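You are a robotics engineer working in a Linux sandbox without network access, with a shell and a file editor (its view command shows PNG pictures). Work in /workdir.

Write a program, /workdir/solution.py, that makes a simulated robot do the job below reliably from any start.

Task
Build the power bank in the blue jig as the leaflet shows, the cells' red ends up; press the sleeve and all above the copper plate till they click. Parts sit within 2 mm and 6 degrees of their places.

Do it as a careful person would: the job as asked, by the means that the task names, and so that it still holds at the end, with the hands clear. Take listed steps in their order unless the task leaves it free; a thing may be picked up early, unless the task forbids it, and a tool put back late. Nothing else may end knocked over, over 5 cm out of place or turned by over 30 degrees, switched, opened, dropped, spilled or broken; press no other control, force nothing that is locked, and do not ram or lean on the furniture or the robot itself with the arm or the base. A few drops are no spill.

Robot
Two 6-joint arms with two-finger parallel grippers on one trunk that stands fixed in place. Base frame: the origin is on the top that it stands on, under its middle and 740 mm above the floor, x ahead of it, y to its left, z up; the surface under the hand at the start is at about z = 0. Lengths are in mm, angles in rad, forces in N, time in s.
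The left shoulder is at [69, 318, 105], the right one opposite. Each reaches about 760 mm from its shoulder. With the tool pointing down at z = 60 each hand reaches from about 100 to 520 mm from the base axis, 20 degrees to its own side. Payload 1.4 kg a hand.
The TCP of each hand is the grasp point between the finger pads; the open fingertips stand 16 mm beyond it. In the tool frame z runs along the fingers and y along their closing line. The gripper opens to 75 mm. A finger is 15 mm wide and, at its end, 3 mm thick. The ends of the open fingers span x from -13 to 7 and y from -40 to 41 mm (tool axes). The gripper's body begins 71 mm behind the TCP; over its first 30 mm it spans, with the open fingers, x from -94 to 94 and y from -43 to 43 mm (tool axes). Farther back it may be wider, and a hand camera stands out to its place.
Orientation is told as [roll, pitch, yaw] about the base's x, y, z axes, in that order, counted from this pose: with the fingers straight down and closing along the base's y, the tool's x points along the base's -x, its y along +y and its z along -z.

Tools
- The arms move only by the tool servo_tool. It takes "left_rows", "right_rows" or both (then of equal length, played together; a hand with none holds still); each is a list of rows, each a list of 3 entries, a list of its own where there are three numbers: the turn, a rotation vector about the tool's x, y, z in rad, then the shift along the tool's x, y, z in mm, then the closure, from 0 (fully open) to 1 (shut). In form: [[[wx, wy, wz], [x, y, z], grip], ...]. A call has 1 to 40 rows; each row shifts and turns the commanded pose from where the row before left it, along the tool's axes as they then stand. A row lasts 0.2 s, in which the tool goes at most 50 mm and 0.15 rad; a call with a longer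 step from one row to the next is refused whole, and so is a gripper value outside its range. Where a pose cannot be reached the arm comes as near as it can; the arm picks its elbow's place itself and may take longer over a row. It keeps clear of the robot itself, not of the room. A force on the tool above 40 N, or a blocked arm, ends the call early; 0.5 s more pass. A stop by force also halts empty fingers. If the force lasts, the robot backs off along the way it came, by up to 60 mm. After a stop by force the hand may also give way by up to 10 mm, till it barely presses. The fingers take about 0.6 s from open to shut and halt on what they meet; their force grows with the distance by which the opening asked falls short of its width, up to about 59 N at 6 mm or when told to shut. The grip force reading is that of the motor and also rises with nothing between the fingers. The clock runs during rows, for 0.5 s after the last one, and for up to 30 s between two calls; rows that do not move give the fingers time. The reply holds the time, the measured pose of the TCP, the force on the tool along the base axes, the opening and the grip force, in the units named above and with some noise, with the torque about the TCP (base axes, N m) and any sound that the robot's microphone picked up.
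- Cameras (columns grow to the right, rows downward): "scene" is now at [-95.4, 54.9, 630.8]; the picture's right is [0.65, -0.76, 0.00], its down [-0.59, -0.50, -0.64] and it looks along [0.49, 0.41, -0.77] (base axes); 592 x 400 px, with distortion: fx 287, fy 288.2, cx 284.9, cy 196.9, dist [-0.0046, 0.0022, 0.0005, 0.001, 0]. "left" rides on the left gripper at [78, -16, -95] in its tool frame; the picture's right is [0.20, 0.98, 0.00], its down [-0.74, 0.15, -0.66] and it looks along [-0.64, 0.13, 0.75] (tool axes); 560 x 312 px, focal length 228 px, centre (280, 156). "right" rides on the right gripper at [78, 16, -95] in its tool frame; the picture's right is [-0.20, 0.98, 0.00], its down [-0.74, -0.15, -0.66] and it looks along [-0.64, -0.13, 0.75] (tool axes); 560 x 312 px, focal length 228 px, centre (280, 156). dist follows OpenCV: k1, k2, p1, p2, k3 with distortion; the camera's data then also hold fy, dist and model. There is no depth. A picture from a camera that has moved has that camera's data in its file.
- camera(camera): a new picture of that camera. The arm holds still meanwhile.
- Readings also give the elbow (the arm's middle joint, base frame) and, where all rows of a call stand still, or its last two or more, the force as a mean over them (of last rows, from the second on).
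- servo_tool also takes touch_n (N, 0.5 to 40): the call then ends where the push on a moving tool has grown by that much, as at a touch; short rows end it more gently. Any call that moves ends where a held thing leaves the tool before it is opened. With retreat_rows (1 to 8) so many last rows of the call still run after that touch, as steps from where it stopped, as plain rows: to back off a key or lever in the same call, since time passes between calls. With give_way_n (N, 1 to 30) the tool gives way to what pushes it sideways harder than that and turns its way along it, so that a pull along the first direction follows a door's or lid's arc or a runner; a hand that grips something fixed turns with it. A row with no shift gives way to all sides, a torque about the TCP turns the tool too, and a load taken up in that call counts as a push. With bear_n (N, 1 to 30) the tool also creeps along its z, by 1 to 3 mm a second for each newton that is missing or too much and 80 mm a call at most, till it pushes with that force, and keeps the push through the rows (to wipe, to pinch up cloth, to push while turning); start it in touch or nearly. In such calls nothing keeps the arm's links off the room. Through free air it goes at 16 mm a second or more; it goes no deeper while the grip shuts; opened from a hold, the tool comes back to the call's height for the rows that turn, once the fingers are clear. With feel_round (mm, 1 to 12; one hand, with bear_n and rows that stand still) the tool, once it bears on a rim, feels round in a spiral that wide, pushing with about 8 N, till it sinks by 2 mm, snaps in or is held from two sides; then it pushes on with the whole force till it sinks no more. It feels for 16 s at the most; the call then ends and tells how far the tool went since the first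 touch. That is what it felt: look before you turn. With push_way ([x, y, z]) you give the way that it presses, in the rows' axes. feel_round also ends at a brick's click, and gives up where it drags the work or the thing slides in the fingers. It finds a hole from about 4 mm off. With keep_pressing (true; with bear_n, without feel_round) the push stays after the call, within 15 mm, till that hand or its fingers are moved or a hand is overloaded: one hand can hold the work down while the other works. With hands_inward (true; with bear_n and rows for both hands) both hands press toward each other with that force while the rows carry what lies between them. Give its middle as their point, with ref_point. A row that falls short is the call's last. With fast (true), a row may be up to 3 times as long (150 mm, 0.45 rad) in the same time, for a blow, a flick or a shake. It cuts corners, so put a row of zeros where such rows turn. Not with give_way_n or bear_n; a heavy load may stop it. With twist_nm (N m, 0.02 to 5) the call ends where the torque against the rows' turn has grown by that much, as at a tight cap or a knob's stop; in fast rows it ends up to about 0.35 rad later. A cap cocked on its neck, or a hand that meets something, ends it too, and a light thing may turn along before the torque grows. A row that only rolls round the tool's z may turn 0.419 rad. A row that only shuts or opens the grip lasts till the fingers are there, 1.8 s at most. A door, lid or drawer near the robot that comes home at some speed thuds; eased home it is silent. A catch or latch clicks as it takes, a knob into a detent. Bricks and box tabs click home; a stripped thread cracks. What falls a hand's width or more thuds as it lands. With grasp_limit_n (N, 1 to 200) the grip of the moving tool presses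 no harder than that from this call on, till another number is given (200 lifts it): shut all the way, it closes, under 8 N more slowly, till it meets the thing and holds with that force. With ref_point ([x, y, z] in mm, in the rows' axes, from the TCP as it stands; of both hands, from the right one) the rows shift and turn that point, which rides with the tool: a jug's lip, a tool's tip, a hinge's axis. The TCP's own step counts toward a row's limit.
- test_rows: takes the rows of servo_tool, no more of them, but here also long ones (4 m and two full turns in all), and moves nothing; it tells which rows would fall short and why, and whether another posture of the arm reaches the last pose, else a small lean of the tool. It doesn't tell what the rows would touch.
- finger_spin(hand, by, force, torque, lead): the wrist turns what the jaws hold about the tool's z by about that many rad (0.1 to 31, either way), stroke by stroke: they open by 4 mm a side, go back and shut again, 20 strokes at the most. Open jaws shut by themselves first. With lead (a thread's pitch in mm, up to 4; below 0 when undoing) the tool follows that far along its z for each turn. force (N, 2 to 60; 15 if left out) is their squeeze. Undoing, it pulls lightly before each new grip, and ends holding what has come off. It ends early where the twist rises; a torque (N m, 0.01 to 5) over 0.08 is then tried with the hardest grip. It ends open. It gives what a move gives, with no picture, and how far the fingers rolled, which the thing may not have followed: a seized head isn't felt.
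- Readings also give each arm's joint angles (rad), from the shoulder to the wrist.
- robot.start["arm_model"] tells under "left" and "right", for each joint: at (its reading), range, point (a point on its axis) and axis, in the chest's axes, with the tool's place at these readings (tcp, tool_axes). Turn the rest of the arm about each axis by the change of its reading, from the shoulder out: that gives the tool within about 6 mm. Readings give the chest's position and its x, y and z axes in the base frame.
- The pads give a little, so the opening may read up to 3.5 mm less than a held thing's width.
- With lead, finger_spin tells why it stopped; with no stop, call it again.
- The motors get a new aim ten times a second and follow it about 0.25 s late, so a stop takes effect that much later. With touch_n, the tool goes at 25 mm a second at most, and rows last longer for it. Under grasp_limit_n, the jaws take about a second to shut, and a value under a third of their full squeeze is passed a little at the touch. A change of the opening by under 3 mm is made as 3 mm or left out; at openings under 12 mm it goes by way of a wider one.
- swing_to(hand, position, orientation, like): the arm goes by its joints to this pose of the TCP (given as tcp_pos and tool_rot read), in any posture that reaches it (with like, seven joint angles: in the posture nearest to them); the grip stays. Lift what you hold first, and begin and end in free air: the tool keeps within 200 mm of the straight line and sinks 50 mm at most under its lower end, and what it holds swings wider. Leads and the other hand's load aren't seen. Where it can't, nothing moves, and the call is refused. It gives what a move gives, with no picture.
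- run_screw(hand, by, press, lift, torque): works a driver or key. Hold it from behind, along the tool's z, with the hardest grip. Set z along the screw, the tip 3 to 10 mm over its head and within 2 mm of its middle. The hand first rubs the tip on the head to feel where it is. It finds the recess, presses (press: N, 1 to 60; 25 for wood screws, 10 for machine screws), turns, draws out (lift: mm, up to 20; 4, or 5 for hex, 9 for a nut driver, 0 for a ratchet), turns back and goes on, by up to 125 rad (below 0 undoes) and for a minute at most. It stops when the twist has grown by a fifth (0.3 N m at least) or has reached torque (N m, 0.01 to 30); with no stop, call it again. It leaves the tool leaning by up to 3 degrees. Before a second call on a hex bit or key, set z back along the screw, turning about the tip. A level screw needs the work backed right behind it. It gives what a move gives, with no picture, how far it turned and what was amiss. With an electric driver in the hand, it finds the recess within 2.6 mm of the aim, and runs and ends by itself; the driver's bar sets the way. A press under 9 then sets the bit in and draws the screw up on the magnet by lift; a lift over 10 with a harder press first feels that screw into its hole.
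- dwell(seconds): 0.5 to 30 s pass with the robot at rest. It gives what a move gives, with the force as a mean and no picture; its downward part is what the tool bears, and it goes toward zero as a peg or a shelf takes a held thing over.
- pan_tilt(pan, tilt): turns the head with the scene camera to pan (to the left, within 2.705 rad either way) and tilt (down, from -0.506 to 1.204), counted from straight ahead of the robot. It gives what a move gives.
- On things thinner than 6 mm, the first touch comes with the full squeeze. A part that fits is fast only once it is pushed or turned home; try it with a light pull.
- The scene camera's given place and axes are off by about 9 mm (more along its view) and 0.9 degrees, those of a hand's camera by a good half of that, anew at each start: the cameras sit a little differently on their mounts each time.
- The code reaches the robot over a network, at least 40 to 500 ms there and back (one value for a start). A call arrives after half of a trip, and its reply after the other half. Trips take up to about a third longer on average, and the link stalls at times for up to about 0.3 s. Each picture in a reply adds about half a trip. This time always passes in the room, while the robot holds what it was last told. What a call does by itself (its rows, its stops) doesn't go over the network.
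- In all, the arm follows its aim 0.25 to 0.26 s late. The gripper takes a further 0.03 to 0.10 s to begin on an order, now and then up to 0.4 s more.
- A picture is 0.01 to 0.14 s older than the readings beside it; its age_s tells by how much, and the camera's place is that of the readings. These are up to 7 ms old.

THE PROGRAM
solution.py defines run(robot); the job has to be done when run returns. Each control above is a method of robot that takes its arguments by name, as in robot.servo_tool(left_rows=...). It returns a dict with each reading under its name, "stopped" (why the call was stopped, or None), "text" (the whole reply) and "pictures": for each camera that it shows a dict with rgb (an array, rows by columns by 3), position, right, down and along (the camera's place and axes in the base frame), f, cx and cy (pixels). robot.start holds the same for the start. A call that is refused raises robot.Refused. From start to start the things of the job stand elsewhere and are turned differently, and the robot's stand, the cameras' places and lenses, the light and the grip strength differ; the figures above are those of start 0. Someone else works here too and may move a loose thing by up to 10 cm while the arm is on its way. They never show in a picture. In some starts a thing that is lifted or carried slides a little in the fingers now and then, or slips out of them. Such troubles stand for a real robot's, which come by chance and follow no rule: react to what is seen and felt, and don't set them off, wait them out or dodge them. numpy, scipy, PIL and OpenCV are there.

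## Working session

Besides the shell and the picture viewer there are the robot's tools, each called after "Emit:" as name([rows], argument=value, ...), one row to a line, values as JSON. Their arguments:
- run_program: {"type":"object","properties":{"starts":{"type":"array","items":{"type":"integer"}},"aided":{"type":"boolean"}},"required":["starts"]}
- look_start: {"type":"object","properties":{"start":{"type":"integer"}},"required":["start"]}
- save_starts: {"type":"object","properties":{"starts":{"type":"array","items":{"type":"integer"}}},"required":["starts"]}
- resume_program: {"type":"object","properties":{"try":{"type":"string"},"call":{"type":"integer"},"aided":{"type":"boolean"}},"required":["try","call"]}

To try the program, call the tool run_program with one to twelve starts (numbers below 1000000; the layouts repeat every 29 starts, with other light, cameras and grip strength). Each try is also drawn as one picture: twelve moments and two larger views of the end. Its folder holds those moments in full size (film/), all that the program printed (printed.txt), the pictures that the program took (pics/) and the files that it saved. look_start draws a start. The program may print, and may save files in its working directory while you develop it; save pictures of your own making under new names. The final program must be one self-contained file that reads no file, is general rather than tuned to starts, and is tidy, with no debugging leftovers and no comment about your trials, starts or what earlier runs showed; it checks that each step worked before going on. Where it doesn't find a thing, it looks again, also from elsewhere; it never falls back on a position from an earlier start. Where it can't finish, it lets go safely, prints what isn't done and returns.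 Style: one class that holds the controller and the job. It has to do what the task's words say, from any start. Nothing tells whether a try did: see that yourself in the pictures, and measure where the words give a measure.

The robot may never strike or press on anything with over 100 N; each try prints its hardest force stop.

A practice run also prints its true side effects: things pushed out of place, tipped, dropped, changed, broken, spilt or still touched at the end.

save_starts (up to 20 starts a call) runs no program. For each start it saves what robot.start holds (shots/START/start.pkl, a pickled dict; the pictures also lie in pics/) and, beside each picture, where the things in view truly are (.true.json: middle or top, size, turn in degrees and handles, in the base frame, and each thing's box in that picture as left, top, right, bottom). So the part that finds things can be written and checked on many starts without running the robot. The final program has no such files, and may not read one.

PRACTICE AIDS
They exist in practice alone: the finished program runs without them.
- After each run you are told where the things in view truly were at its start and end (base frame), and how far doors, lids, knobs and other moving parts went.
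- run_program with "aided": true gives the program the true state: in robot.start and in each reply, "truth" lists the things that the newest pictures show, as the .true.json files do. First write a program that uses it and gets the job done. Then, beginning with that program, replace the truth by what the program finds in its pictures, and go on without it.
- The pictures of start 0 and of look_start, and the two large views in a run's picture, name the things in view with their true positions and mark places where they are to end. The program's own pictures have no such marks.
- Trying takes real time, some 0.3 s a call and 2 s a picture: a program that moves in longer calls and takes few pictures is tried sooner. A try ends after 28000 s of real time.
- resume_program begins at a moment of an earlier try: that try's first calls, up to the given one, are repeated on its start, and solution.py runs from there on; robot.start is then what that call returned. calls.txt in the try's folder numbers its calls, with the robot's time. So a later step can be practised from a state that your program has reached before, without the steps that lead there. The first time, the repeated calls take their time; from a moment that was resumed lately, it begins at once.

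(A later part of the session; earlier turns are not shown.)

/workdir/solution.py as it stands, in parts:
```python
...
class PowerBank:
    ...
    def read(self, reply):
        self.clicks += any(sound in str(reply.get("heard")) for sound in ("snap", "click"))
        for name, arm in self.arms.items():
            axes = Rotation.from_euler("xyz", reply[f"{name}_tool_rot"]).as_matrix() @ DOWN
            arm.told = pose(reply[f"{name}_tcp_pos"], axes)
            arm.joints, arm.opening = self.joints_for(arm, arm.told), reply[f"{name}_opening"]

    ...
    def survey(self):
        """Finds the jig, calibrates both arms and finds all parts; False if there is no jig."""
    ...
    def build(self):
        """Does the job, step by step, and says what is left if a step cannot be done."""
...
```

```bash
cd /workdir && cat src/08_class.py src/90_run.py && cat src/40_survey.py | grep -v "self.say(\|self.show(\|self.mark(" | head -330
```

```text
class PowerBank:
    """The controller of both arms and the job that they do."""

    def __init__(self, robot):
        self.robot = robot
        self.chance = np.random.default_rng(0)
        self.models = {name: self.model_of(layers) for name, layers in SHAPES.items()}
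        self.skin = self.finger_points()
        self.arms = {name: Record(name=name, base=np.array([60.0, -300 * side, 0]), errors=ERROR_MEAN.copy(),
                                  slot=ERRORS * (side > 0), sag=np.zeros(6), slack=np.zeros(6),
                                  grip=0.0, held=None, last=None, studied=False)
                     for name, side in SIDE.items()}
        self.casts, self.views, self.sightings, self.things, self.walls = {}, [], [], [], []
        self.count, self.jig, self.doubt = 0, None, np.diag(np.tile(ERROR_SPREAD, 2) ** 2)
        self.busy, self.table, self.interest = None, np.zeros((0, 3)), np.zeros(0)
        self.stack, self.failures, self.suspects, self.clicks = [], [], [], 0
        self.dropped, self.button_tried = set(), False
        self.pinched = False  # whether plans may do with less room and with grasps more askew
        self.read(robot.start)
        for name, arm in self.arms.items():
            self.lose_track(arm)
            arm.mount = inverse(arm.told) @ self.view_of(name, robot.start["pictures"][name]).told


def run(robot):
    PowerBank(robot).build()
    # ------------------------------------------------------------------ things

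    def add(self, name, place, loft=0.3, wobble=0.0, built=False, free=100.0):
        """Enters a thing, with the doubt in its height, tilt and place. Records compare by their number."""
        self.count += 1
        self.things.append(Record(number=self.count, name=name, pose=place, level=place[2, 3], loft=loft,
                                  wobble=wobble, free=free, proof=1.0, built=built, slot=None, looks=0))
        return self.things[-1]

    def middle(self, thing):
        return carry(thing.pose, Z * self.models[thing.name].top / 2)

    def around(self, thing=None):
        """The other things, as shapes that may hide one."""
        posts = [("post", pose(place)) for place in [np.zeros(3)] + [arm.base for arm in self.arms.values()]]
        return posts + [(other.name, other.pose)
                        for other in self.things if other is not thing and other.name not in ("tray", "foot")]

    def missing(self):
        """The names of the parts of which too few are known for sure."""
        names = [thing.name for thing in self.things if thing.proof >= SURE]
        return [name for name in PARTS if names.count(name) < (len(HOLES) if name == "cell" else 1)]

    def loose(self, name=None):
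        return [thing for thing in self.things if not thing.built and name in (None, thing.name)]

    def tall(self):
        """The names of the loose parts that could be in the hand's way wherever someone puts them."""
        return [thing.name for thing in self.loose() if self.models[thing.name].top > 20]

    def look(self, arm):
        """A new view from a hand's camera."""
        view = self.view_of(arm.name, self.robot.camera(camera=arm.name)["pictures"][arm.name])
        view.joints = self.joints_for(arm, view.told @ inverse(arm.mount))
        view.opening = arm.opening + 1.6 * bool(arm.held)
        arm.joints = view.joints
        self.place_view(view)
        self.mask_fingers(view)
        return view

    def shows(self, view, point, limit=360):
        pixel, ray = self.project(view, point), point - view.pose[:3, 3]
        inside = (pixel > -15).all() and (pixel < np.array(view.free.shape[::-1]) + 15).all()
        return inside and norm(ray) < limit and ray @ view.pose[:3, 2] > 40

    def sight(self, view, thing, least=3.0):
        """Looks for a known thing in a view, as far round its place as that is in doubt."""
        parts, doubt = [(thing.name, np.eye(4))], self.doubt_in(view, thing)
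        reach = 2.5 * np.sqrt(np.diag(doubt)[3:].max())
        others = self.before(view, parts, thing.pose, self.around(thing), reach)
        first, widths = thing.pose, (2, 1, 0.6)
        if max(reach, least) > 3:
            swing = 0 if self.models[thing.name].radius < 15 else min(2.5 * doubt[2, 2] ** 0.5, 0.25)
            doubt = doubt + spread(0, least / 2, least / 2, 0)
            first = self.locate(view, parts, first, doubt, np.clip(reach, least, 70), swing, others).pose
            widths = (3, 2, 1, 0.6) if reach > 20 else widths
        found = self.grade(view, parts, self.fit(view, parts, thing.pose, doubt, others, first, widths), others)
        nearness = np.clip((400 - norm(self.middle(thing) - view.pose[:3, 3])) / 170, 0, 1)
        surplus = max(found.quality - self.models[thing.name].fair, -0.2)
        found.proof = surplus * nearness * np.clip(2 * found.share - 0.7, 0, 1)
        return found

    def review(self, view, things):
        """Sights things in a view; what it confirms gains proof and serves the calibration."""
        for thing in things:
            if self.shows(view, self.middle(thing)):
                found = self.sight(view, thing, 20 if thing.name == "foot" else 3)
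                thing.proof = min(thing.proof + found.proof * (not thing.built), 1.0)
                if (found.share > 0.4 or found.count > 60) and found.quality > self.models[thing.name].fair + 0.03:
                    self.note(view, thing, found)
                elif found.share > 0.5 and not thing.built:
                    view.denied.append(thing)
                if thing.proof < 0:
                    self.things.remove(thing)
        if view.seen:
            self.calibrate()
            self.place_view(view)

    def cover(self, view, mask, points, margin=2):
        """Blanks the hull of some points in a mask of the view."""
        points = points[(points - view.pose[:3, 3]) @ view.pose[:3, 2] > 15]
        if len(points) > 2:
            hull = cv2.convexHull(np.int32(np.rint(self.project(view, points))))
            cv2.fillConvexPoly(mask, hull, 0)
            cv2.polylines(mask, [hull], True, 0, 2 * margin)

    def unexplained(self, view, name, colour):
        """A mask of where in a view a patch of a colour may tell of another part of one kind."""
        mask, corners = view.free.copy(), np.array(list(itertools.product((-1, 1), repeat=3)))
        for place, half, _ in self.fixtures(self.arms[view.camera]) if colour in NEUTRAL else ():
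            if max(half) < 400:
                edges = np.linspace(corners * (1, 1, -1), corners, 8).reshape(-1, 3)
                self.cover(view, mask, carry(place, edges * half * (0.85, 0.85, 1)), 0)
        for thing in self.things:
            model = self.models[thing.name]
            rival = thing.name != name and model.radius * model.top < 300 and not thing.built
            solid = thing.name not in BEARERS or thing.name == "foot" and colour == "black"
            if solid and thing.proof >= SURE and not rival and thing not in view.denied:
                self.cover(view, mask, carry(thing.pose, model.skin))
        return mask

    def blobs(self, view, colour, mask, least=6):
        """The pixels of each patch of a colour, the largest first."""
        patches = np.uint8(self.colour_map(view, colour) > 0.6) & mask
        if colour == "grey":
            patches = cv2.morphologyEx(patches, cv2.MORPH_OPEN, np.ones((7, 7)))
        count, labels, stats, _ = cv2.connectedComponentsWithStats(patches)
        large = sorted((k for k in range(1, count) if stats[k, 4] >= least), key=lambda k: -stats[k, 4])
        return [np.argwhere(labels == k)[:, ::-1] for k in large[:40]]

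    def tipped(self, name, point, yaw, tilt=np.pi / 2):
        """The pose of a round part that rests with its middle over a point and its top tilted toward a yaw."""
        model = self.models[name]
        height = (model.half[0] - 1) * np.sin(tilt) + model.top / 2 * abs(np.cos(tilt))
        return flat(*point, yaw) @ pose(Z * height, turn(Y * tilt)) @ pose(-Z * model.top / 2)

    def guesses(self, view, name, blob, height):
        """The poses that a patch suggests for a part, each with how far to search in yaw."""
        part = PARTS[name]
        spot = self.unproject(view, blob.mean(0), part.level + height)[:2]
        points = np.array([self.unproject(view, pixel, part.level + min(height, 9))[:2]
                           for pixel in blob[::len(blob) // 60 + 1]])
        axis, centre = np.linalg.eigh(np.cov(points.T))[1][:, 1], (*points.mean(0), 0)
        yaw = np.arctan2(axis[1], axis[0])
        if part.turns:
            yaw -= np.pi / 2 * (name == "port cover")
            swing = np.pi / 2 if height > 15 else 0.35
            return [(flat(*spot, part.level, yaw + k * np.pi), swing) for k in range(3 - part.turns)]
        standing = [flat(*spot)] + [self.swapped(name, flat(*spot))] * (name in self.dropped and name in MARKS)
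        return [(place, 0) for place in standing + (self.fallen(name, centre, yaw) if height < 40 else [])]

    def fallen(self, name, point, yaw):
        """The ways in which a round part may lie or lean over a point."""
        places = [self.tipped(name, point, yaw + k * np.pi / 5) for k in range(0, 10, 5 if name == "cell" else 1)]
        return places + [self.tipped(name, point, k * np.pi / 3, 0.6) for k in range(6 * (name == "indicator"))]

    def on_table(self, point, eye=None):
        """Whether a point is on the job's part of the table and, seen from an eye, not behind a leaflet."""
        line = np.linspace(np.r_[point[:2], 5], eye, 12) if eye is not None else np.r_[point[:2], 5][None]
        return (-60 < point[0] < self.jig.pose[0, 3] + 340 and -400 < point[1] - self.jig.pose[1, 3] < 560
                and self.measure(self.boxes(self.walls), line).min() > -8)

    def discover(self, view, name):
        """Looks for more parts of one kind in the unexplained parts of a view."""
        part, model = PARTS[name], self.models[name]
        for colour, height, size in part.cues:
            mask = self.unexplained(view, name, colour)
            for blob in self.blobs(view, colour, mask):
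                spot = self.unproject(view, blob.mean(0), part.level + height)
                ray = spot - view.pose[:3, 3]
                extent = np.sqrt(len(blob) * (unit(ray) @ view.pose[:3, 2]) ** 3) * norm(ray) / view.f
                if (not (0.5 < extent / size < 1.7 and norm(ray) < 330 and self.on_table(spot, view.pose[:3, 3]))
                        or self.lookup(mask, blob).mean() < 0.5):
                    continue
                self.try_out(view, name, self.guesses(view, name, blob, height),
                             4 if model.radius < 15 else 10 + height / 3, mask)

    def best_fits(self, view, name, guesses, reach):
        """The fits of the most promising guesses at a part, the best first."""
        parts, (loft, wobble) = [(name, np.eye(4))], self.unrest(name)
        others = self.before(view, parts, guesses[0][0], self.around(), 40)
        others = [other for other in others if other[0] != name or norm(gap(other[1], guesses[0][0])[3:]) > 12]
        offers = [offer for place, swing in guesses
                  for offer in self.search(view, parts, place, reach, swing, others)[:3 if swing else 1]]
        fits = [self.grade(view, parts,
                           self.fit(view, parts, place, spread(wobble + 0.3, 20, 10, loft + 0.7), others), others)
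                for score, place in sorted(offers, key=lambda offer: -offer[0])[:4] if score > 0.15]
        return sorted((found for found in fits if found.share > 0.6), key=lambda found: -found.quality)

    def small(self, name):
        return self.models[name].radius < 15 and name != "cell"

    def unrest(self, name):
        """By how many mm and degrees a loose part may be off its level and off the plumb."""
        return (4.0, 4.0) if self.small(name) else (1.0 if PARTS[name].level else 0.3, 0.0)

    def try_out(self, view, name, guesses, reach, mask):
        """Fits the most promising guesses at a part and claims the best of them."""
        model, fits = self.models[name], self.best_fits(view, name, guesses, reach)
        for found in fits[:3]:
            if name in MARKS and self.upended(found) and self.wrong_end([view], name, found.pose):
                found.pose = self.swapped(name, found.pose)
            if found.quality > max(model.fair + 0.05, 0.8 * fits[0].quality) and self.claim(name, found.pose):
                self.cover(view, mask, carry(found.pose, model.skin))

    def rested(self, name, place, level):
        """The pose on a level support that is nearest to a fitted one."""
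        tilt = np.arccos(np.clip(place[2, 2], -1, 1))
        if tilt > 2.5:
            return self.swapped(name, self.rested(name, self.swapped(name, place), level))
        if tilt < (0.42 if name == "indicator" else 0.9):
            return flat(*place[:2, 3], level, yaw_of(place) * (self.models[name].radius > 15))
        middle = carry(place, Z * self.models[name].top / 2)
        return self.tipped(name, (*middle[:2], level), np.arctan2(place[1, 2], place[0, 2]),
                           tilt if tilt < 0.9 else np.pi / 2)

    def weigh(self, thing):
        """A thing's fits in all kept views that show it, and the proof that they add up to."""
        fits = [(view, self.sight(view, thing)) for view in self.views if self.shows(view, self.middle(thing))]
        return fits, sum(found.proof for _, found in fits)

    def clash(self, first, second):
        """Whether two things would take up the same room."""
        small, large = sorted((first, second), key=lambda thing: self.models[thing.name].radius)
        if (large.name == "tray" and small.name != "tray"
                or large.name in BEARERS and self.models[small.name].radius < 15):
            return False
        model = self.models[large.name]
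        beyond = (np.abs(carry(inverse(large.pose), self.middle(small)) - Z * model.top / 2)
                  - np.r_[model.half, model.top / 2 + 10])
        return beyond.max() < 0.4 * min(self.models[small.name].half)

    def unlikely(self, thing):
        """Whether a part is where its like has proved false, or belongs on the tray and is far from it."""
        def near(others, distance):
            return [norm(self.middle(other) - self.middle(thing)) < distance for other in others]

        kept = PARTS[thing.name].level and thing.name not in self.dropped
        return (sum(near([other for other in self.suspects if other.name == thing.name], 12)) > 1
                or kept and not all(near([other for other in self.things if other.name == "tray"], 240)))

    def claim(self, name, place):
        """Enters a newly fitted part, unless the kept views deny it or favour another in its room."""
        known = self.things
        thing = self.add(name, self.rested(name, place, PARTS[name].level), *self.unrest(name))
        rivals = [other for other in known[:-1] if self.clash(thing, other)]
        self.things = rest = [other for other in known[:-1] if other not in rivals]
        fits, proof = self.weigh(thing)
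        if (proof < 0.03 or self.unlikely(thing)
                or any(other.built or self.weigh(other)[1] > proof - 0.02 for other in rivals)):
            self.things = known[:-1]
            return False
        self.things, thing.proof = rest + [thing], min(proof, 1.0)
        for other in rivals:
            other.proof = -1
        for view, found in fits:
            if found.proof > 0:
                self.note(view, thing, found)
        self.calibrate(1)
        return True

    def scan(self, view, but=None):
        """Takes from a view all that it tells of the arm's errors and of the things on the table, but for one."""
        things = [thing for thing in self.things if thing not in self.stack[1:] and thing is not but]
        for large in (True, False):
            self.review(view, [thing for thing in things if (self.models[thing.name].radius > 30) == large])
        self.views = self.views[-17:] + [view]
        self.interest *= 1 - 0.85 * self.coverage(view, self.table, True)
        for name in sorted({*self.missing(), *self.tall(), *(thing.name for thing in view.denied)},
                           key=lambda name: -self.models[name].radius * self.models[name].top):
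            self.discover(view, name)
        for kept in self.views:
            self.place_view(kept)
            kept.maps = {key: value for key, value in kept.maps.items() if key == "edges"}
        for first, second in itertools.combinations(self.things, 2):
            if (first.name == second.name and min(first.proof, second.proof) >= 0
                    and not second.built and self.clash(first, second)):
                weaker = min(first, second, key=lambda thing: thing.proof + thing.built)
                weaker.proof = -1
                self.things.remove(weaker)

    # ------------------------------------------------------------------ survey

    def find_jig(self, views):
        """The best fit of the jig in some views."""
        fits = []
        for view in views:
            for blob in self.blobs(view, "blue", view.free, 250)[:6]:
                place = self.unproject(view, blob.mean(0), 10)
                if 100 < place[0] < 450:
                    fits.append(self.locate(view, [("jig", np.eye(4))], flat(*place[:2], 0, -np.pi / 2),
                                            spread(1, 10, 20, 8), 25, 0.2))
        best = max(fits, key=lambda found: found.score * found.share, default=None)
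        if best is None or best.score < 0.25:
            return None
        return self.add("jig", flat(*best.pose[:2, 3], 0, yaw_of(best.pose)), 0.1, built=True)

    def find_walls(self, views, margin):
        """Boxes for the wall at the table's left end and for the leaflets that lean at its back."""
        x, y = self.jig.pose[:2, 3]
        ahead, across = np.arange(x + 170, x + 400, 2.0), np.arange(y - 1000, y + 800, 4.0)
        grid = np.dstack([*np.meshgrid(ahead, across, indexing="ij"), np.zeros((len(ahead), len(across)))])
        maps = {colour: np.max([cv2.remap(self.colour_map(view, colour),
                                          np.float32(self.project(view, grid)), None, cv2.INTER_LINEAR)
                                for view in views], 0) > 0.5 for colour in ("paper", "wood")}
        wall = max(across[maps["wood"].mean(0) > 0.3].max(initial=0), y + 450)
        boxes = [(pose((0, wall - margin + 490, 0)), (2000, 500, 2000), 0)]
        paper = cv2.morphologyEx(np.uint8(maps["paper"] & (across < wall - 30)), cv2.MORPH_OPEN, np.ones((2, 2)))
        sheets = cv2.morphologyEx(paper, cv2.MORPH_CLOSE, np.ones((9, 9)))
        count, labels, stats, _ = cv2.connectedComponentsWithStats(sheets)
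        for label in np.flatnonzero((stats[:, 2] > 40) & (stats[:, 1] + stats[:, 3] == len(ahead))
                                    & (np.arange(count) > 0)):
            hull = cv2.convexHull(np.argwhere(labels == label)[:, ::-1])
            sheet = cv2.fillConvexPoly(np.zeros_like(paper), hull, 1) > 0
            foot = np.where(sheet.any(0), ahead[sheet.argmax(0)], np.inf)
            front = foot < np.percentile(foot[sheet.any(0)], 25) + 14
            slope, offset = np.polyfit(across[front], foot[front], 1)
            low, high = across[front][[0, -1]]
            low, high = (low, max(high, low + LEAFLET_WIDTH)) if high > y else (min(low, high - LEAFLET_WIDTH), high)
            place = (flat(offset + slope * (low + high) / 2, (low + high) / 2, 0, -slope)
                     @ pose(axes=turn(Y * LEAFLET_LEAN)))
            boxes.append((place @ pose((60 - margin, 0, 190)), (60, (high - low) / 2 + margin + 15, 200), 0))
        return boxes

    def viewpoint(self, arm, target, distance):
        """A random posture, or None, from which the camera has a point in front of the fingers."""
        outward = unit((target - arm.base) * (1, 1, 0))
        spot = carry(self.mount_of(arm), unit(np.array([0, -0.28, 1])) * distance)
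        yaw, lean, roll = self.chance.uniform((-1.7, -0.3, -0.25), (1.7, 0.8, 0.25))
        axes = (turn(np.cross(outward, Z) * lean) @ turn(outward * roll)
                @ turn(Z * (np.arctan2(*outward[1::-1]) + yaw)) @ DOWN)
        return self.reach(arm, pose(target - axes @ spot, axes), 0.08)

    def sight_fingers(self, view):
        """Measures where a hand's camera sits, by the fingers in its view."""
        free, view.free = view.free, np.ones_like(view.free)
        parts, doubt = [("fingers", np.eye(4))], spread(0.8, 0.8, 6, 6)
        fits = [self.fit(view, parts, view.tool, doubt, first=first, widths=(3, 2, 1, 0.6))
                for _, first in self.search(view, parts, view.tool, 14, 0, axes=view.pose[:3, :3])]
        found, view.free = max(fits, key=lambda found: found.score), free
        if found.score > 0.5:
            self.note(view, None, found)

    def study(self, arm):
        """Calibrates an arm on pictures of the jig and of its own fingers, which it returns."""
        views, target = [], self.jig.pose[:3, 3]
        for distance in (330, 270, 230, 200, 200):
            boxes, margin = self.obstacles(arm), min(self.slop(arm), 45) + 22
            postures = []
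            for extra in np.repeat(np.arange(0, 200, 20), 60):
```

```bash
cd /workdir && cat src/40_survey.py | grep -v "self.say(\|self.show(\|self.mark(" | tail -n +331; tail -22 solution.py; cat tools/build.py
```

```text
                joints = self.viewpoint(arm, target, distance + extra)
                if joints is not None and self.room(arm, joints, boxes, CRUISE - 19) > margin:
                    postures.append(joints)
                    if len(postures) == (25 if views else 1):
                        break
            postures.sort(key=lambda joints: -min([norm((joints - view.joints) * (2, 1, 1, 1, 2, 0.6))
                                                   for view in views] + [9]))
            if any(self.travel(arm, joints) for joints in postures[:4]):
                views.append(self.look(arm))
                self.learn(views[-1])
        arm.last, arm.studied = views[-1], True
        return views

    def learn(self, view):
        """Improves an arm's calibration by a view of the jig."""
        self.sight_fingers(view)
        found = self.sight(view, self.jig)
        if found.quality > 0.27 and found.share > 0.4:
            self.note(view, self.jig, found)
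        self.calibrate(3)

    def rescan(self, view):
        """Scans a view that was taken before its arm was calibrated."""
        self.place_view(view)
        self.mask_fingers(view)
        view.seen[:] = [seen for seen in view.seen if not seen.thing]
        self.sightings = [sighting for sighting in self.sightings if sighting.seen]
        self.scan(view)

    def coverage(self, view, points, exact=False):
        """How well a view shows each point of the table, from 0 to 1; exactly, with what hides them."""
        rays = points - view.pose[:3, 3]
        pixels = self.project(view, points)
        shown = ((pixels > 12) & (pixels < np.array(view.free.shape[::-1]) - 12)).all(1)
        shown &= self.lookup(view.free, pixels) > 0
        shown &= (-rays[:, 2] > 0.5 * norm(rays)) & (rays @ view.pose[:3, 2] > 50)
        for name, place in self.around() if exact else ():
            if self.models[name].radius > 30 and self.models[name].top > 20:
                chosen = shown & (norm(points[:, :2] - place[:2, 3]) > 20)
                shown[chosen] = ~self.hides(name, place, view.pose[:3, 3], points[chosen])
        return shown * np.clip((360 - norm(rays)) / 130, 0, 1)

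    def preview(self, arm, joints):
        """What is known beforehand of the view at some readings."""
        place = self.tool_at(arm, joints) @ self.mount_of(arm)
        return Record(pose=place, f=arm.last.f, centre=arm.last.centre, free=arm.last.free)

    def go_round(self, arm, thing, usual):
        """Takes the camera where it sees an end of a lying thing, or another side than at the usual readings."""
        middle, boxes, offers = self.middle(thing), self.obstacles(arm), []
        known = unit(self.preview(arm, usual).pose[:3, 3] - middle)
        for distance in self.chance.uniform(175, 240, 300):
            joints = self.viewpoint(arm, middle, distance)
            if joints is not None:
                view = self.preview(arm, joints)
                ray = unit(view.pose[:3, 3] - middle)
                worth = min(abs(ray @ thing.pose[:3, 2]), 0.7) if self.lying(thing) else min(norm(ray - known), 0.55)
                worth *= self.coverage(view, middle[None], True)[0]
                offers.append((worth - 0.04 * norm(joints - usual) - distance / 1000, joints))
        offers.sort(key=lambda offer: -offer[0])
        free = (joints for _, joints in offers if self.room(arm, joints, boxes, CRUISE - 27) > 25)
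        return any(self.travel(arm, joints) for joints in itertools.islice(free, 3))

    def best_views(self, arm, points, interest):
        """The postures of an arm that show most of what is of interest, each with its worth."""
        boxes, offers = self.obstacles(arm), []
        for target in points[self.chance.choice(len(points), 300, p=interest / interest.sum())]:
            joints = self.viewpoint(arm, target, self.chance.uniform(170, 280))
            if joints is not None:
                view = self.preview(arm, joints)
                offers.append((self.coverage(view, points) @ interest, joints, view))
        offers.sort(key=lambda offer: -offer[0])
        free = (offer for offer in offers if self.room(arm, offer[1], boxes, CRUISE - 28) > 28)
        return [(self.coverage(view, points, True) @ interest, arm, joints)
                for _, joints, view in itertools.islice(free, 6)]

    def use(self, arm):
        """Parks the other arm."""
        for other in self.arms.values():
            if other is not arm:
                self.park(other)
        self.busy = arm

    def explore(self, names, limit=40):
        """Looks at the least known parts of the table until no part of these names is missing."""
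        for _ in range(limit):
            if not set(names) & set(self.missing()):
                break
            doubtful = [thing for thing in self.loose() if thing.proof < SURE and thing.name in self.missing()]
            points = np.vstack([self.table] + [self.middle(thing) + Z * self.models[thing.name].top / 4
                                               for thing in doubtful])
            interest = np.r_[self.interest, [(20 + 200 * thing.proof) * 0.5 ** thing.looks
                                             for thing in doubtful]] + 1e-6
            offers = [offer for arm in self.arms.values() for offer in self.best_views(arm, points, interest)]
            for _, arm, joints in sorted(offers, key=lambda offer: -offer[0] * (1.5 if offer[1] is self.busy else 1)):
                self.use(arm)
                if self.travel(arm, joints):
                    break
            view = self.look(self.busy)
            for thing in doubtful:
                thing.looks += self.coverage(view, self.middle(thing)[None])[0]
            self.scan(view)
        return not set(names) & set(self.missing())

    def anchor(self, scenes, margin):
        """Gives the scene camera's views their poses by the large known things, and finds the walls anew."""
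        parts = [(thing.name, inverse(self.jig.pose) @ thing.pose)
                 for thing in self.things if self.models[thing.name].radius > 30]
        for view in scenes:
            found = self.locate(view, parts, self.jig.pose, spread(1, 1, 12, 10), 30, 0.0)
            found = self.fit(view, parts, self.jig.pose, spread(1, 1, 12, 10), first=found.pose)
            if found.score > 0.25:
                view.pose = self.jig.pose @ inverse(found.pose) @ view.pose
        self.walls = self.find_walls(scenes, margin)

    def find_furniture(self, scenes):
        """Enters the rack and the trays, which low fingers could meet; the next job's tray is kept clear of."""
        for name, offset in (("rack", (-185, 15)), ("next tray", (415, 30))):
            fits = [self.locate(view, [(name, np.eye(4))], self.jig.pose @ flat(*offset),
                                spread(0.3, 20, 50, 0.5), 80, 0.4, self.around())
                    for view in scenes]
            found = max(fits, key=lambda found: found.score * found.share)
            if found.score > 0.33 and name == "rack":
                self.add(name, self.rested(name, found.pose, 0), built=True)
            elif found.score > 0.33:
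                place = self.rested(name, found.pose, 0)
                self.walls += [(raised(place, 4), (75, 110, 4), 0), (raised(place, 12), (60, 100, 12), 0)]
        for plate in self.loose("copper plate")[:1]:
            yaw = wrap(yaw_of(plate.pose) + np.pi / 2, np.pi) - np.pi / 2
            self.add("tray", flat(*plate.pose[:2, 3], 0, yaw) @ flat(35, 0), built=True)

    def survey(self):
        """Finds the jig, calibrates both arms and finds all parts; False if there is no jig."""
        for arm in self.arms.values():
            self.park(arm)
        scenes = []
        for pans in ((0.55, -0.45), (0.1, 1.0, -0.9)):
            for pan in pans if not self.jig else ():
                self.robot.pan_tilt(pan=pan, tilt=0.95)
                scenes.append(self.view_of("scene", self.robot.camera(camera="scene")["pictures"]["scene"]))
            self.jig = self.jig or self.find_jig(scenes)
        if not self.jig:
            return False
        x, y = self.jig.pose[:2, 3]
        self.stack, self.walls = [self.jig], self.find_walls(scenes, 25)
        self.table = np.array([(a, b, 10) for a in np.arange(-15, x + 300, 15)
                               for b in np.arange(y - 370, y + 520, 15) if self.on_table((a, b))], float)
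        self.interest = np.exp(-norm(self.table - (x + 40, y + 40, 10)) / 400)
        views = []
        for arm in sorted(self.arms.values(), key=lambda arm: -norm(arm.base - self.jig.pose[:3, 3])):
            self.use(arm)
            views += self.study(arm)
        for arm in self.arms.values():
            self.add("foot", pose(arm.base), 0.5, built=True, free=0.01)
        for view in views[::-1]:
            self.rescan(view)
        self.anchor(scenes, 8)
        self.explore(PARTS)
        self.anchor(scenes, 3)
        self.find_furniture(scenes)
        for thing in filter(self.unlikely, self.loose()):
            self.forget(thing, 0)
            self.explore([thing.name], 10)
        return True

            refusals += plan.refused
            if plan.refused and name == "button":
                self.turn_button()
        return False

    def build(self):
        """Does the job, step by step, and says what is left if a step cannot be done."""
        steps = [(name, hole) for name in PARTS for hole in (HOLES if name == "cell" else [(0, 0, 0)])]
        try:
            if self.stack or self.survey():
                for name, hole in steps[len(self.stack) - 1:]:
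                    if not self.mount(name, hole):
                        break
        finally:
            for arm in self.arms.values():
                self.release(arm)
                self.park(arm)
            undone = [name for name, _ in steps[max(len(self.stack) - 1, 0):]]
            print("Not done: " + ", ".join(undone) if undone else "The power bank is built.")

def run(robot):
    PowerBank(robot).build()
"""build.py [final] [resume=RUN:CALL] [extra.py]"""
import sys,glob
s=''.join(open(f).read() for f in sorted(glob.glob('/workdir/src/[0-9]*.py')))
a=sys.argv[1:]
if 'final' in a:
    import re
    s=re.sub(r'(?m)^ *self\.(say|mark|show)\(.*\n','',s)
else:
    s+=open('/workdir/dev/mixin.py').read()
    for o in a:
        if o.startswith('resume='):
            r,c=o[7:].split(':');s+=f"\nSTATE={glob.glob('/workdir/runs/'+r+'*')[0]+'/state_'+c+'.pkl'!r};CALL0={c}\n"
        if o.startswith('upto='): s+=f'\nUPTO={o[5:]}\n'
        if o.endswith('.py'): s+='\n'+open(o).read()
open('/workdir/solution.py','w').write(s);compile(s,'s','exec');print(len(s.splitlines()),'lines')
```

```bash
cd /workdir && python - <<'E'
p='tools/build.py';s=open(p).read()
s=s.replace("""\\n','',s)
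else""","""\\n','',s)
    for a_,b_ in (('if self.stack or self.survey():','if self.survey():'),('steps[len(self.stack) - 1:]:','steps:')):
        assert s.count(a_)==1;s=s.replace(a_,b_)
    s=re.sub(r'\\n+(def run\\(|class )',r'\\n\\n\\n\\1',s)
else""")
open(p,'w').write(s)
E
python tools/build.py final && python tools/lint.py && tail -20 solution.py && grep -n "#" solution.py | grep -v "# ---" | cut -c1-150; python -m pyflakes solution.py 2>&1 | head
```

```text
2497 lines
undefined set()
long 0 nodoc ['__init__']
['print("Not done: " + ", ".join(undone) if undone else "The power bank is built."']
        return False

    def build(self):
        """Does the job, step by step, and says what is left if a step cannot be done."""
        steps = [(name, hole) for name in PARTS for hole in (HOLES if name == "cell" else [(0, 0, 0)])]
        try:
            if self.survey():
                for name, hole in steps:
                    if not self.mount(name, hole):
                        break
        finally:
            for arm in self.arms.values():
                self.release(arm)
                self.park(arm)
            undone = [name for name, _ in steps[max(len(self.stack) - 1, 0):]]
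            print("Not done: " + ", ".join(undone) if undone else "The power bank is built.")


def run(robot):
    PowerBank(robot).build()
21:# An arm's errors: six joint offsets, four joints' sag under the hand, the whole arm's shift,
22:# the camera's turn and the camera's shift.
29:CRUISE = 80  # above every loose thing
30:FRICTION = np.radians(0.2)  # by which a joint trails its command
31:STIFFNESS = np.array([80, 80, 80, 10, 10, 10]) * 1000  # N mm to the rad
109:# Colours as ranges of log(red / green), log(blue / green) and log brightness against the table.
132:# The least tint, the sum of the first two, of colours that differ from others by little else.
136:GRID = 4  # cells of a height map to the mm
137:SPACING = 1.6  # between the samples of an edge
138:SURE = 0.5  # the proof that settles a thing
140:BLEED = 0.25  # pixels by which blur may swell or shrink an outline
141:EDGE = 0.07  # the contrast at which an edge counts by half
143:# A finger's sections from the tip up: z, front x, back x, inner and outer y from the pad's plane.
146:HEEL = (-94, -46)  # back x and z of a finger's carriage
147:TIP = np.array([1.0, 0, 17])  # midway between the fingertips
148:# Balls that cover the rest of the hand: centre in the tool frame and radius.
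153:# What the robot keeps apart by itself: balls in the left hand, balls in a finger from its pad's plane,
154:# and rods (two ends and a radius) for the mast, the arms' posts and their feet.
161:GUARD_PARKED = np.array([72, 300, 98, -39, 300, 269, 62.0])  # the left upper arm while it is parked
163:# Each shape stands on z = 0 with its length along x.
225:# The parts in the order of the leaflet.
240:HOLES = [(x, y, 0) for x in (-32.4, -10.8, 10.8, 32.4) for y in (10.8, -10.8)]  # of the cell frame
241:BEARERS = ("jig", "bottom cap", "rack", "tray", "foot")  # on which small parts may lie
242:# How a top's mark differs in its two tones from the rest of the top, and where both lie as shares of the radius.
247:LIGHT = 2.5  # the force with which a part is rubbed on its seat
248:RUBS = ((2, 6, 8), (8, 9, 8), (8, 7, 6), (6, 5, 4), (4, 2, 0))  # radii of the turns, call by call
252:RAISING = {48: 2, 53: 1, 58: 0, 63: 0, 68: 1}  # tilts from a lying part's axis, and what speaks against them
273:        self.pinched = False  # whether plans may do with less room and with grasps more askew
python3.13: No module named pyflakes
```

```bash
cd /workdir && cat > /tmp/u.py <<'E'
import ast
t=ast.parse(open('solution.py').read())
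src=open('solution.py').read()
import re
for f in ast.walk(t):
    if isinstance(f,ast.FunctionDef):
        st={n.id for n in ast.walk(f) if isinstance(n,ast.Name) and isinstance(n.ctx,ast.Store)}|{a.arg for a in f.args.args}
        ld={n.id for n in ast.walk(f) if isinstance(n,ast.Name) and isinstance(n.ctx,ast.Load)}
        u=st-ld-{'_','self'}
        if u: print(f.name,u)
        if len(re.findall(r'\b'+f.name+r'\b',src))<2: print('unused',f.name)
for n in t.body:
    if isinstance(n,ast.Assign):
        for x in ast.walk(n.targets[0]):
            if isinstance(x,ast.Name) and len(re.findall(r'\b'+x.id+r'\b',src))<2: print('unused const',x.id)
E
python /tmp/u.py; grep -n "open(\|pickle\|truth\|import " solution.py
```

```text
unused run
unused __init__
8:import itertools
9:from types import SimpleNamespace as Record
11:import cv2
12:import numpy as np
13:from scipy.spatial.transform import Rotation
```

```bash
cd /workdir && cp solution.py dev/final_041.py && cp -r src dev/src_041
```

```text
(no output)
```

Emit:
run_program(starts=[211,212,213,214,215,216,217,218,219,220])

```text
start 211: the program ran to its end; ended at 1531 s after 753 calls; force stops 0; side effects: none; picture: runs/041_start211/film.png
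truly, at the start (base frame, mm): bottom cap middle [352.0, -11.0, 5.0], turned -106.0 degrees; spring plate middle [296.0, -156.0, 18.0], turned -101.0 degrees; cell frame middle [66.0, 94.0, 38.0], turned 172.0 degrees; round cell middle [401.0, 276.0, 33.0], turned 170.0 degrees; round cell middle [268.0, 92.0, 33.0], turned 122.0 degrees; round cell middle [343.0, 362.0, 33.0], turned -7.0 degrees; round cell middle [379.0, 90.0, 33.0], turned 69.0 degrees; round cell middle [187.0, 195.0, 33.0], turned -112.0 degrees; round cell middle [228.0, 344.0, 33.0], turned -74.0 degrees; round cell middle [191.0, -34.0, 33.0], turned -23.0 degrees; round cell middle [337.0, 98.0, 33.0], turned -149.0 degrees; copper contact plate middle [372.0, -171.0, 21.0], turned -101.0 degrees; outer sleeve middle [465.0, 219.0, 33.0], turned -86.0 degrees; charging board middle [449.0, -185.0, 21.0], turned -101.0 degrees; charge indicator middle [92.0, -49.0, 6.0], turned -144.0 degrees; torch module middle [206.0, -87.0, 6.0], turned 103.0 degrees
truly, at the end (base frame, mm): bottom cap middle [260.0, 10.0, 17.0], turned -90.0 degrees; copper contact plate middle [260.0, 11.0, 90.0], turned -90.0 degrees; outer sleeve middle [260.0, 10.0, 52.0], turned -90.0 degrees; charging board middle [260.0, 11.0, 97.0], turned -91.0 degrees; charge indicator middle [260.0, 36.0, 100.0], turned -113.0 degrees; torch module middle [268.0, 6.0, 100.0], turned 32.0 degrees; button cap middle [250.0, 0.0, 101.0], turned -72.0 degrees; top cap middle [260.0, 10.0, 94.0], turned -90.0 degrees; port cover middle [260.0, -20.0, 107.0], turned -90.0 degrees; rubber keymat middle [318.0, -368.0, 18.0], turned -90.0 degrees; front housing middle [240.0, -405.0, 20.0], turned -90.0 degrees
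The power bank is built.

start 212: the program ran to its end; ended at 1235 s after 678 calls; force stops 0; side effects: none; picture: runs/041_start212/film.png
truly, at the start (base frame, mm): bottom cap middle [378.0, -57.0, 5.0], turned -105.0 degrees; spring plate middle [251.0, -231.0, 18.0], turned -78.0 degrees; cell frame middle [39.0, 154.0, 38.0], turned 0.0 degrees; round cell middle [149.0, 91.0, 33.0], turned -132.0 degrees; round cell middle [47.0, 86.0, 33.0], turned 32.0 degrees; round cell middle [359.0, 90.0, 33.0], turned -179.0 degrees; round cell middle [103.0, 38.0, 33.0], turned -15.0 degrees; round cell middle [163.0, 32.0, 33.0], turned 166.0 degrees; round cell middle [209.0, -97.0, 33.0], turned 155.0 degrees; round cell middle [391.0, 219.0, 33.0], turned -82.0 degrees; round cell middle [329.0, 211.0, 33.0], turned 62.0 degrees; copper contact plate middle [328.0, -215.0, 21.0], turned -78.0 degrees; outer sleeve middle [442.0, 117.0, 33.0], turned -64.0 degrees; charging board middle [404.0, -199.0, 21.0], turned -78.0 degrees; charge indicator middle [120.0, -92.0, 6.0], turned 36.0 degrees; torch module middle [488.0, -171.0, 6.0], turned 71.0 degrees
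truly, at the end (base frame, mm): bottom cap middle [260.0, -40.0, 17.0], turned -90.0 degrees; cell frame middle [260.0, -40.0, 54.0], turned 90.0 degrees; round cell middle [250.0, -29.0, 52.0], turned -160.0 degrees; round cell middle [250.0, -51.0, 52.0], turned 37.0 degrees; round cell middle [250.0, -8.0, 52.0], turned -123.0 degrees; round cell middle [250.0, -72.0, 52.0], turned -160.0 degrees; copper contact plate middle [260.0, -40.0, 90.0], turned -91.0 degrees; outer sleeve middle [260.0, -40.0, 52.0], turned -90.0 degrees; charging board middle [260.0, -40.0, 97.0], turned -91.0 degrees; charge indicator middle [261.0, -15.0, 100.0], turned 21.0 degrees; button cap middle [250.0, -51.0, 101.0], turned 96.0 degrees; top cap middle [260.0, -40.0, 94.0], turned -90.0 degrees; port cover middle [260.0, -70.0, 107.0], turned -91.0 degrees
The power bank is built.

start 213: the program ran to its end; ended at 1743 s after 887 calls; force stops 0; side effects: none; picture: runs/041_start213/film.png
truly, at the start (base frame, mm): bottom cap middle [381.0, -116.0, 5.0], turned -90.0 degrees; spring plate middle [175.0, -251.0, 18.0], turned -97.0 degrees; cell frame middle [359.0, 97.0, 38.0], turned -96.0 degrees; round cell middle [348.0, 218.0, 33.0], turned -23.0 degrees; round cell middle [465.0, -11.0, 33.0], turned -111.0 degrees; round cell middle [161.0, 90.0, 33.0], turned 40.0 degrees; round cell middle [286.0, 252.0, 33.0], turned 140.0 degrees; round cell middle [383.0, 2.0, 33.0], turned 163.0 degrees; round cell middle [97.0, 80.0, 33.0], turned -63.0 degrees; round cell middle [308.0, -51.0, 33.0], turned -1.0 degrees; round cell middle [156.0, -64.0, 33.0], turned -84.0 degrees; copper contact plate middle [253.0, -261.0, 21.0], turned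 -97.0 degrees; outer sleeve middle [440.0, 89.0, 33.0], turned -93.0 degrees; charging board middle [330.0, -270.0, 21.0], turned -97.0 degrees; charge indicator middle [408.0, -323.0, 6.0], turned -108.0 degrees; button cap middle [190.0, -164.0, 5.0], turned 29.0 degrees
truly, at the end (base frame, mm): bottom cap middle [260.0, -90.0, 17.0], turned -90.0 degrees; outer sleeve middle [260.0, -90.0, 52.0], turned -91.0 degrees; charge indicator middle [261.0, -66.0, 100.0], turned -45.0 degrees; torch module middle [268.0, -96.0, 100.0], turned 146.0 degrees; button cap middle [250.0, -101.0, 101.0], turned 56.0 degrees; top cap middle [260.0, -90.0, 94.0], turned -91.0 degrees; port cover middle [259.0, -121.0, 107.0], turned -91.0 degrees; circuit parts rest middle [248.0, -295.0, 8.0], turned -97.0 degrees
The power bank is built.

start 214: the program ran to its end; ended at 1067 s after 571 calls; force stops 0; side effects: none; picture: runs/041_start214/film.png
truly, at the start (base frame, mm): bottom cap middle [281.0, 6.0, 5.0], turned -91.0 degrees; spring plate middle [231.0, -173.0, 18.0], turned -92.0 degrees; cell frame middle [308.0, 293.0, 38.0], turned -89.0 degrees; round cell middle [472.0, 250.0, 33.0], turned 80.0 degrees; round cell middle [318.0, 94.0, 33.0], turned 111.0 degrees; round cell middle [95.0, 8.0, 33.0], turned -47.0 degrees; round cell middle [124.0, 70.0, 33.0], turned 70.0 degrees; round cell middle [209.0, 365.0, 33.0], turned -18.0 degrees; round cell middle [115.0, -40.0, 33.0], turned -118.0 degrees; round cell middle [298.0, 150.0, 33.0], turned -54.0 degrees; round cell middle [66.0, 61.0, 33.0], turned -138.0 degrees; copper contact plate middle [308.0, -176.0, 21.0], turned -92.0 degrees; outer sleeve middle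 [405.0, 154.0, 33.0], turned -86.0 degrees; charging board middle [386.0, -180.0, 21.0], turned -92.0 degrees; charge indicator middle [141.0, -121.0, 6.0], turned 106.0 degrees; torch module middle [229.0, -82.0, 6.0], turned 10.0 degrees
truly, at the end (base frame, mm): bottom cap middle [210.0, 10.0, 17.0], turned -90.0 degrees; copper contact plate middle [210.0, 10.0, 90.0], turned -91.0 degrees; outer sleeve middle [210.0, 10.0, 52.0], turned -90.0 degrees; charging board middle [210.0, 10.0, 97.0], turned -90.0 degrees; charge indicator middle [210.0, 35.0, 100.0], turned 128.0 degrees; torch module middle [218.0, 5.0, 100.0], turned 112.0 degrees; button cap middle [200.0, -1.0, 101.0], turned 163.0 degrees; top cap middle [210.0, 10.0, 94.0], turned -90.0 degrees; port cover middle [210.0, -21.0, 107.0], turned -90.0 degrees
The power bank is built.

start 215: the program ran to its end; ended at 1607 s after 862 calls; force stops 0; side effects: none; picture: runs/041_start215/film.png
truly, at the start (base frame, mm): bottom cap middle [370.0, -8.0, 5.0], turned -85.0 degrees; spring plate middle [268.0, -155.0, 18.0], turned -84.0 degrees; cell frame middle [370.0, 147.0, 38.0], turned -94.0 degrees; round cell middle [475.0, 315.0, 33.0], turned -52.0 degrees; round cell middle [135.0, 251.0, 33.0], turned 62.0 degrees; round cell middle [348.0, 233.0, 33.0], turned 34.0 degrees; round cell middle [152.0, -36.0, 33.0], turned 91.0 degrees; round cell middle [296.0, 336.0, 33.0], turned -11.0 degrees; round cell middle [127.0, 107.0, 33.0], turned -63.0 degrees; round cell middle [152.0, -76.0, 33.0], turned -70.0 degrees; round cell middle [84.0, 60.0, 33.0], turned -87.0 degrees; copper contact plate middle [345.0, -147.0, 21.0], turned -84.0 degrees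; outer sleeve middle [459.0, 140.0, 33.0], turned -103.0 degrees; charging board middle [423.0, -138.0, 21.0], turned -84.0 degrees; charge indicator middle [373.0, 22.0, 9.0], turned -148.0 degrees; torch module middle [134.0, -228.0, 6.0], turned 84.0 degrees
truly, at the end (base frame, mm): bottom cap middle [260.0, 10.0, 17.0], turned -90.0 degrees; cell frame middle [261.0, 10.0, 54.0], turned -90.0 degrees; round cell middle [250.0, -1.0, 52.0], turned -118.0 degrees; round cell middle [249.0, 42.0, 52.0], turned -7.0 degrees; round cell middle [250.0, 21.0, 52.0], turned -99.0 degrees; copper contact plate middle [261.0, 10.0, 90.0], turned -90.0 degrees; outer sleeve middle [260.0, 10.0, 52.0], turned -90.0 degrees; charging board middle [261.0, 10.0, 97.0], turned -90.0 degrees; charge indicator middle [261.0, 35.0, 100.0], turned -154.0 degrees; torch module middle [269.0, 5.0, 100.0], turned 81.0 degrees; button cap middle [251.0, -1.0, 101.0], turned 107.0 degrees; top cap middle [260.0, 10.0, 94.0], turned -90.0 degrees; port cover middle [260.0, -20.0, 107.0], turned -90.0 degrees; rubber keymat middle [318.0, -368.0, 18.0], turned -90.0 degrees; front housing middle [240.0, -405.0, 20.0], turned -90.0 degrees
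The power bank is built.

start 216: the program ran to its end; ended at 1316 s after 738 calls; force stops 0; side effects: none; picture: runs/041_start216/film.png
truly, at the start (base frame, mm): bottom cap middle [379.0, -17.0, 5.0], turned -95.0 degrees; spring plate middle [239.0, -205.0, 18.0], turned -86.0 degrees; cell frame middle [404.0, 127.0, 38.0], turned -77.0 degrees; round cell middle [385.0, 225.0, 33.0], turned 141.0 degrees; round cell middle [124.0, -130.0, 33.0], turned 81.0 degrees; round cell middle [368.0, 291.0, 33.0], turned 114.0 degrees; round cell middle [183.0, -70.0, 33.0], turned -127.0 degrees; round cell middle [455.0, 266.0, 33.0], turned 153.0 degrees; round cell middle [337.0, 253.0, 33.0], turned -103.0 degrees; round cell middle [310.0, 12.0, 33.0], turned -164.0 degrees; round cell middle [207.0, 322.0, 33.0], turned 105.0 degrees; copper contact plate middle [317.0, -199.0, 21.0], turned -86.0 degrees; outer sleeve middle [106.0, -19.0, 33.0], turned -71.0 degrees; charging board middle [394.0, -193.0, 21.0], turned -86.0 degrees; charge indicator middle [479.0, -179.0, 6.0], turned 152.0 degrees; torch module middle [351.0, -293.0, 14.0], turned -1.0 degrees
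truly, at the end (base frame, mm): bottom cap middle [260.0, -40.0, 17.0], turned -90.0 degrees; cell frame middle [260.0, -40.0, 54.0], turned -90.0 degrees; round cell middle [249.0, -29.0, 52.0], turned 105.0 degrees; round cell middle [270.0, -29.0, 52.0], turned -32.0 degrees; round cell middle [249.0, -50.0, 52.0], turned 57.0 degrees; round cell middle [249.0, -7.0, 52.0], turned -12.0 degrees; round cell middle [270.0, -72.0, 52.0], turned 82.0 degrees; round cell middle [270.0, -50.0, 52.0], turned 168.0 degrees; round cell middle [270.0, -7.0, 52.0], turned -163.0 degrees; round cell middle [249.0, -72.0, 52.0], turned 104.0 degrees; copper contact plate middle [260.0, -40.0, 90.0], turned -91.0 degrees; outer sleeve middle [260.0, -40.0, 52.0], turned -90.0 degrees; charging board middle [260.0, -40.0, 97.0], turned -91.0 degrees; charge indicator middle [260.0, -15.0, 100.0], turned 130.0 degrees; torch module middle [268.0, -45.0, 100.0], turned 45.0 degrees; button cap middle [249.0, -51.0, 101.0], turned 50.0 degrees
The power bank is built.

start 217: the program ran to its end; ended at 961 s after 552 calls; force stops 0; side effects: none; picture: runs/041_start217/film.png
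truly, at the start (base frame, mm): bottom cap middle [343.0, 215.0, 5.0], turned -82.0 degrees; spring plate middle [240.0, 60.0, 18.0], turned -90.0 degrees; cell frame middle [368.0, 420.0, 38.0], turned -89.0 degrees; round cell middle [349.0, 346.0, 33.0], turned -58.0 degrees; round cell middle [464.0, 498.0, 33.0], turned -44.0 degrees; round cell middle [154.0, 217.0, 33.0], turned -169.0 degrees; round cell middle [459.0, 45.0, 33.0], turned 3.0 degrees; round cell middle [171.0, 465.0, 33.0], turned 101.0 degrees; round cell middle [356.0, 524.0, 33.0], turned 152.0 degrees; round cell middle [20.0, 434.0, 33.0], turned -165.0 degrees; round cell middle [59.0, 95.0, 33.0], turned -48.0 degrees; copper contact plate middle [318.0, 60.0, 21.0], turned -90.0 degrees; outer sleeve middle [441.0, 368.0, 33.0], turned -90.0 degrees; charging board middle [396.0, 60.0, 21.0], turned -90.0 degrees; charge indicator middle [168.0, -9.0, 6.0], turned -37.0 degrees; torch module middle [187.0, 157.0, 6.0], turned -16.0 degrees
truly, at the end (base frame, mm): bottom cap middle [260.0, 210.0, 17.0], turned -90.0 degrees; outer sleeve middle [260.0, 210.0, 52.0], turned 90.0 degrees; charge indicator middle [259.0, 235.0, 100.0], turned 20.0 degrees; torch module middle [267.0, 205.0, 100.0], turned 46.0 degrees; button cap middle [249.0, 199.0, 101.0], turned -7.0 degrees; top cap middle [260.0, 210.0, 94.0], turned -90.0 degrees; port cover middle [260.0, 180.0, 107.0], turned -90.0 degrees; display module middle [318.0, -244.0, 18.0], turned -90.0 degrees; front housing middle [240.0, -205.0, 20.0], turned -90.0 degrees
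The power bank is built.

start 218: the program ran to its end; ended at 954 s after 543 calls; force stops 0; side effects: none; picture: runs/041_start218/film.png
truly, at the start (base frame, mm): bottom cap middle [365.0, 60.0, 5.0], turned -90.0 degrees; spring plate middle [259.0, -117.0, 18.0], turned -91.0 degrees; cell frame middle [367.0, 182.0, 38.0], turned 169.0 degrees; round cell middle [178.0, 12.0, 33.0], turned -10.0 degrees; round cell middle [356.0, 381.0, 33.0], turned 56.0 degrees; round cell middle [412.0, 390.0, 33.0], turned 34.0 degrees; round cell middle [131.0, 59.0, 33.0], turned -46.0 degrees; round cell middle [248.0, -17.0, 33.0], turned 163.0 degrees; round cell middle [71.0, -7.0, 33.0], turned 96.0 degrees; round cell middle [310.0, 398.0, 33.0], turned 39.0 degrees; copper contact plate middle [337.0, -119.0, 21.0], turned -91.0 degrees; outer sleeve middle [470.0, 200.0, 33.0], turned -99.0 degrees; charging board middle [415.0, -121.0, 21.0], turned -91.0 degrees; charge indicator middle [326.0, 67.0, 6.0], turned 85.0 degrees; torch module middle [200.0, -56.0, 6.0], turned -165.0 degrees; button cap middle [158.0, -112.0, 5.0], turned 74.0 degrees
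truly, at the end (base frame, mm): bottom cap middle [260.0, 60.0, 17.0], turned -90.0 degrees; copper contact plate middle [260.0, 60.0, 90.0], turned -90.0 degrees; outer sleeve middle [260.0, 60.0, 52.0], turned -90.0 degrees; charging board middle [260.0, 60.0, 97.0], turned -90.0 degrees; charge indicator middle [260.0, 85.0, 100.0], turned 89.0 degrees; torch module middle [268.0, 55.0, 100.0], turned -106.0 degrees; button cap middle [250.0, 49.0, 101.0], turned -98.0 degrees; top cap middle [260.0, 60.0, 94.0], turned -90.0 degrees; port cover middle [260.0, 29.0, 107.0], turned -91.0 degrees; cell holder middle [260.0, 245.0, 10.0], turned -90.0 degrees
The power bank is built.

start 219: the program ran to its end; ended at 1262 s after 675 calls; force stops 0; side effects: none; picture: runs/041_start219/film.png
truly, at the start (base frame, mm): bottom cap middle [359.0, 86.0, 5.0], turned -93.0 degrees; spring plate middle [240.0, -140.0, 18.0], turned -90.0 degrees; cell frame middle [352.0, 330.0, 38.0], turned -90.0 degrees; round cell middle [168.0, 139.0, 33.0], turned 158.0 degrees; round cell middle [471.0, 302.0, 33.0], turned 102.0 degrees; round cell middle [380.0, 172.0, 33.0], turned -151.0 degrees; round cell middle [188.0, -2.0, 33.0], turned 54.0 degrees; round cell middle [114.0, 51.0, 33.0], turned 48.0 degrees; round cell middle [203.0, 84.0, 33.0], turned -80.0 degrees; round cell middle [249.0, 361.0, 33.0], turned 179.0 degrees; round cell middle [174.0, 254.0, 33.0], turned 7.0 degrees; copper contact plate middle [318.0, -140.0, 21.0], turned -90.0 degrees; outer sleeve middle [441.0, 190.0, 33.0], turned -86.0 degrees; charging board middle [396.0, -140.0, 21.0], turned -90.0 degrees; charge indicator middle [181.0, -46.0, 6.0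], turned 34.0 degrees; torch module middle [423.0, -45.0, 6.0], turned -93.0 degrees
truly, at the end (base frame, mm): bottom cap middle [260.0, 10.0, 17.0], turned -90.0 degrees; copper contact plate middle [260.0, 10.0, 90.0], turned -91.0 degrees; outer sleeve middle [260.0, 10.0, 52.0], turned -90.0 degrees; charging board middle [260.0, 10.0, 97.0], turned -91.0 degrees; charge indicator middle [260.0, 35.0, 100.0], turned -7.0 degrees; torch module middle [268.0, 5.0, 100.0], turned -79.0 degrees; button cap middle [250.0, -1.0, 101.0], turned -167.0 degrees; top cap middle [260.0, 10.0, 94.0], turned -90.0 degrees; port cover middle [260.0, -21.0, 107.0], turned -90.0 degrees; rubber keymat middle [318.0, -368.0, 18.0], turned -90.0 degrees; cell holder middle [260.0, 195.0, 10.0], turned -90.0 degrees
The power bank is built.

start 220: the program ran to its end; ended at 1564 s after 849 calls; force stops 0; side effects: none; picture: runs/041_start220/film.png
truly, at the start (base frame, mm): bottom cap middle [372.0, 4.0, 5.0], turned -83.0 degrees; spring plate middle [312.0, -140.0, 18.0], turned -89.0 degrees; cell frame middle [361.0, 152.0, 38.0], turned -88.0 degrees; round cell middle [76.0, 137.0, 33.0], turned -141.0 degrees; round cell middle [443.0, -49.0, 33.0], turned 107.0 degrees; round cell middle [485.0, 10.0, 33.0], turned -121.0 degrees; round cell middle [358.0, 275.0, 33.0], turned -157.0 degrees; round cell middle [205.0, 128.0, 33.0], turned 133.0 degrees; round cell middle [443.0, 8.0, 33.0], turned 171.0 degrees; round cell middle [132.0, 180.0, 33.0], turned -178.0 degrees; round cell middle [177.0, 289.0, 33.0], turned -21.0 degrees; copper contact plate middle [390.0, -138.0, 21.0], turned -89.0 degrees; outer sleeve middle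 [447.0, 155.0, 33.0], turned -79.0 degrees; charging board middle [468.0, -136.0, 21.0], turned -89.0 degrees; charge indicator middle [372.0, -255.0, 14.0], turned -104.0 degrees; torch module middle [124.0, -187.0, 6.0], turned 156.0 degrees
truly, at the end (base frame, mm): bottom cap middle [260.0, 10.0, 17.0], turned -90.0 degrees; copper contact plate middle [261.0, 9.0, 90.0], turned -90.0 degrees; outer sleeve middle [260.0, 10.0, 52.0], turned -90.0 degrees; charging board middle [261.0, 9.0, 97.0], turned -90.0 degrees; charge indicator middle [261.0, 34.0, 100.0], turned -54.0 degrees; torch module middle [269.0, 4.0, 100.0], turned -164.0 degrees; button cap middle [251.0, -2.0, 101.0], turned -2.0 degrees; top cap middle [260.0, 10.0, 94.0], turned -90.0 degrees; port cover middle [260.0, -21.0, 107.0], turned -91.0 degrees
The power bank is built.
```

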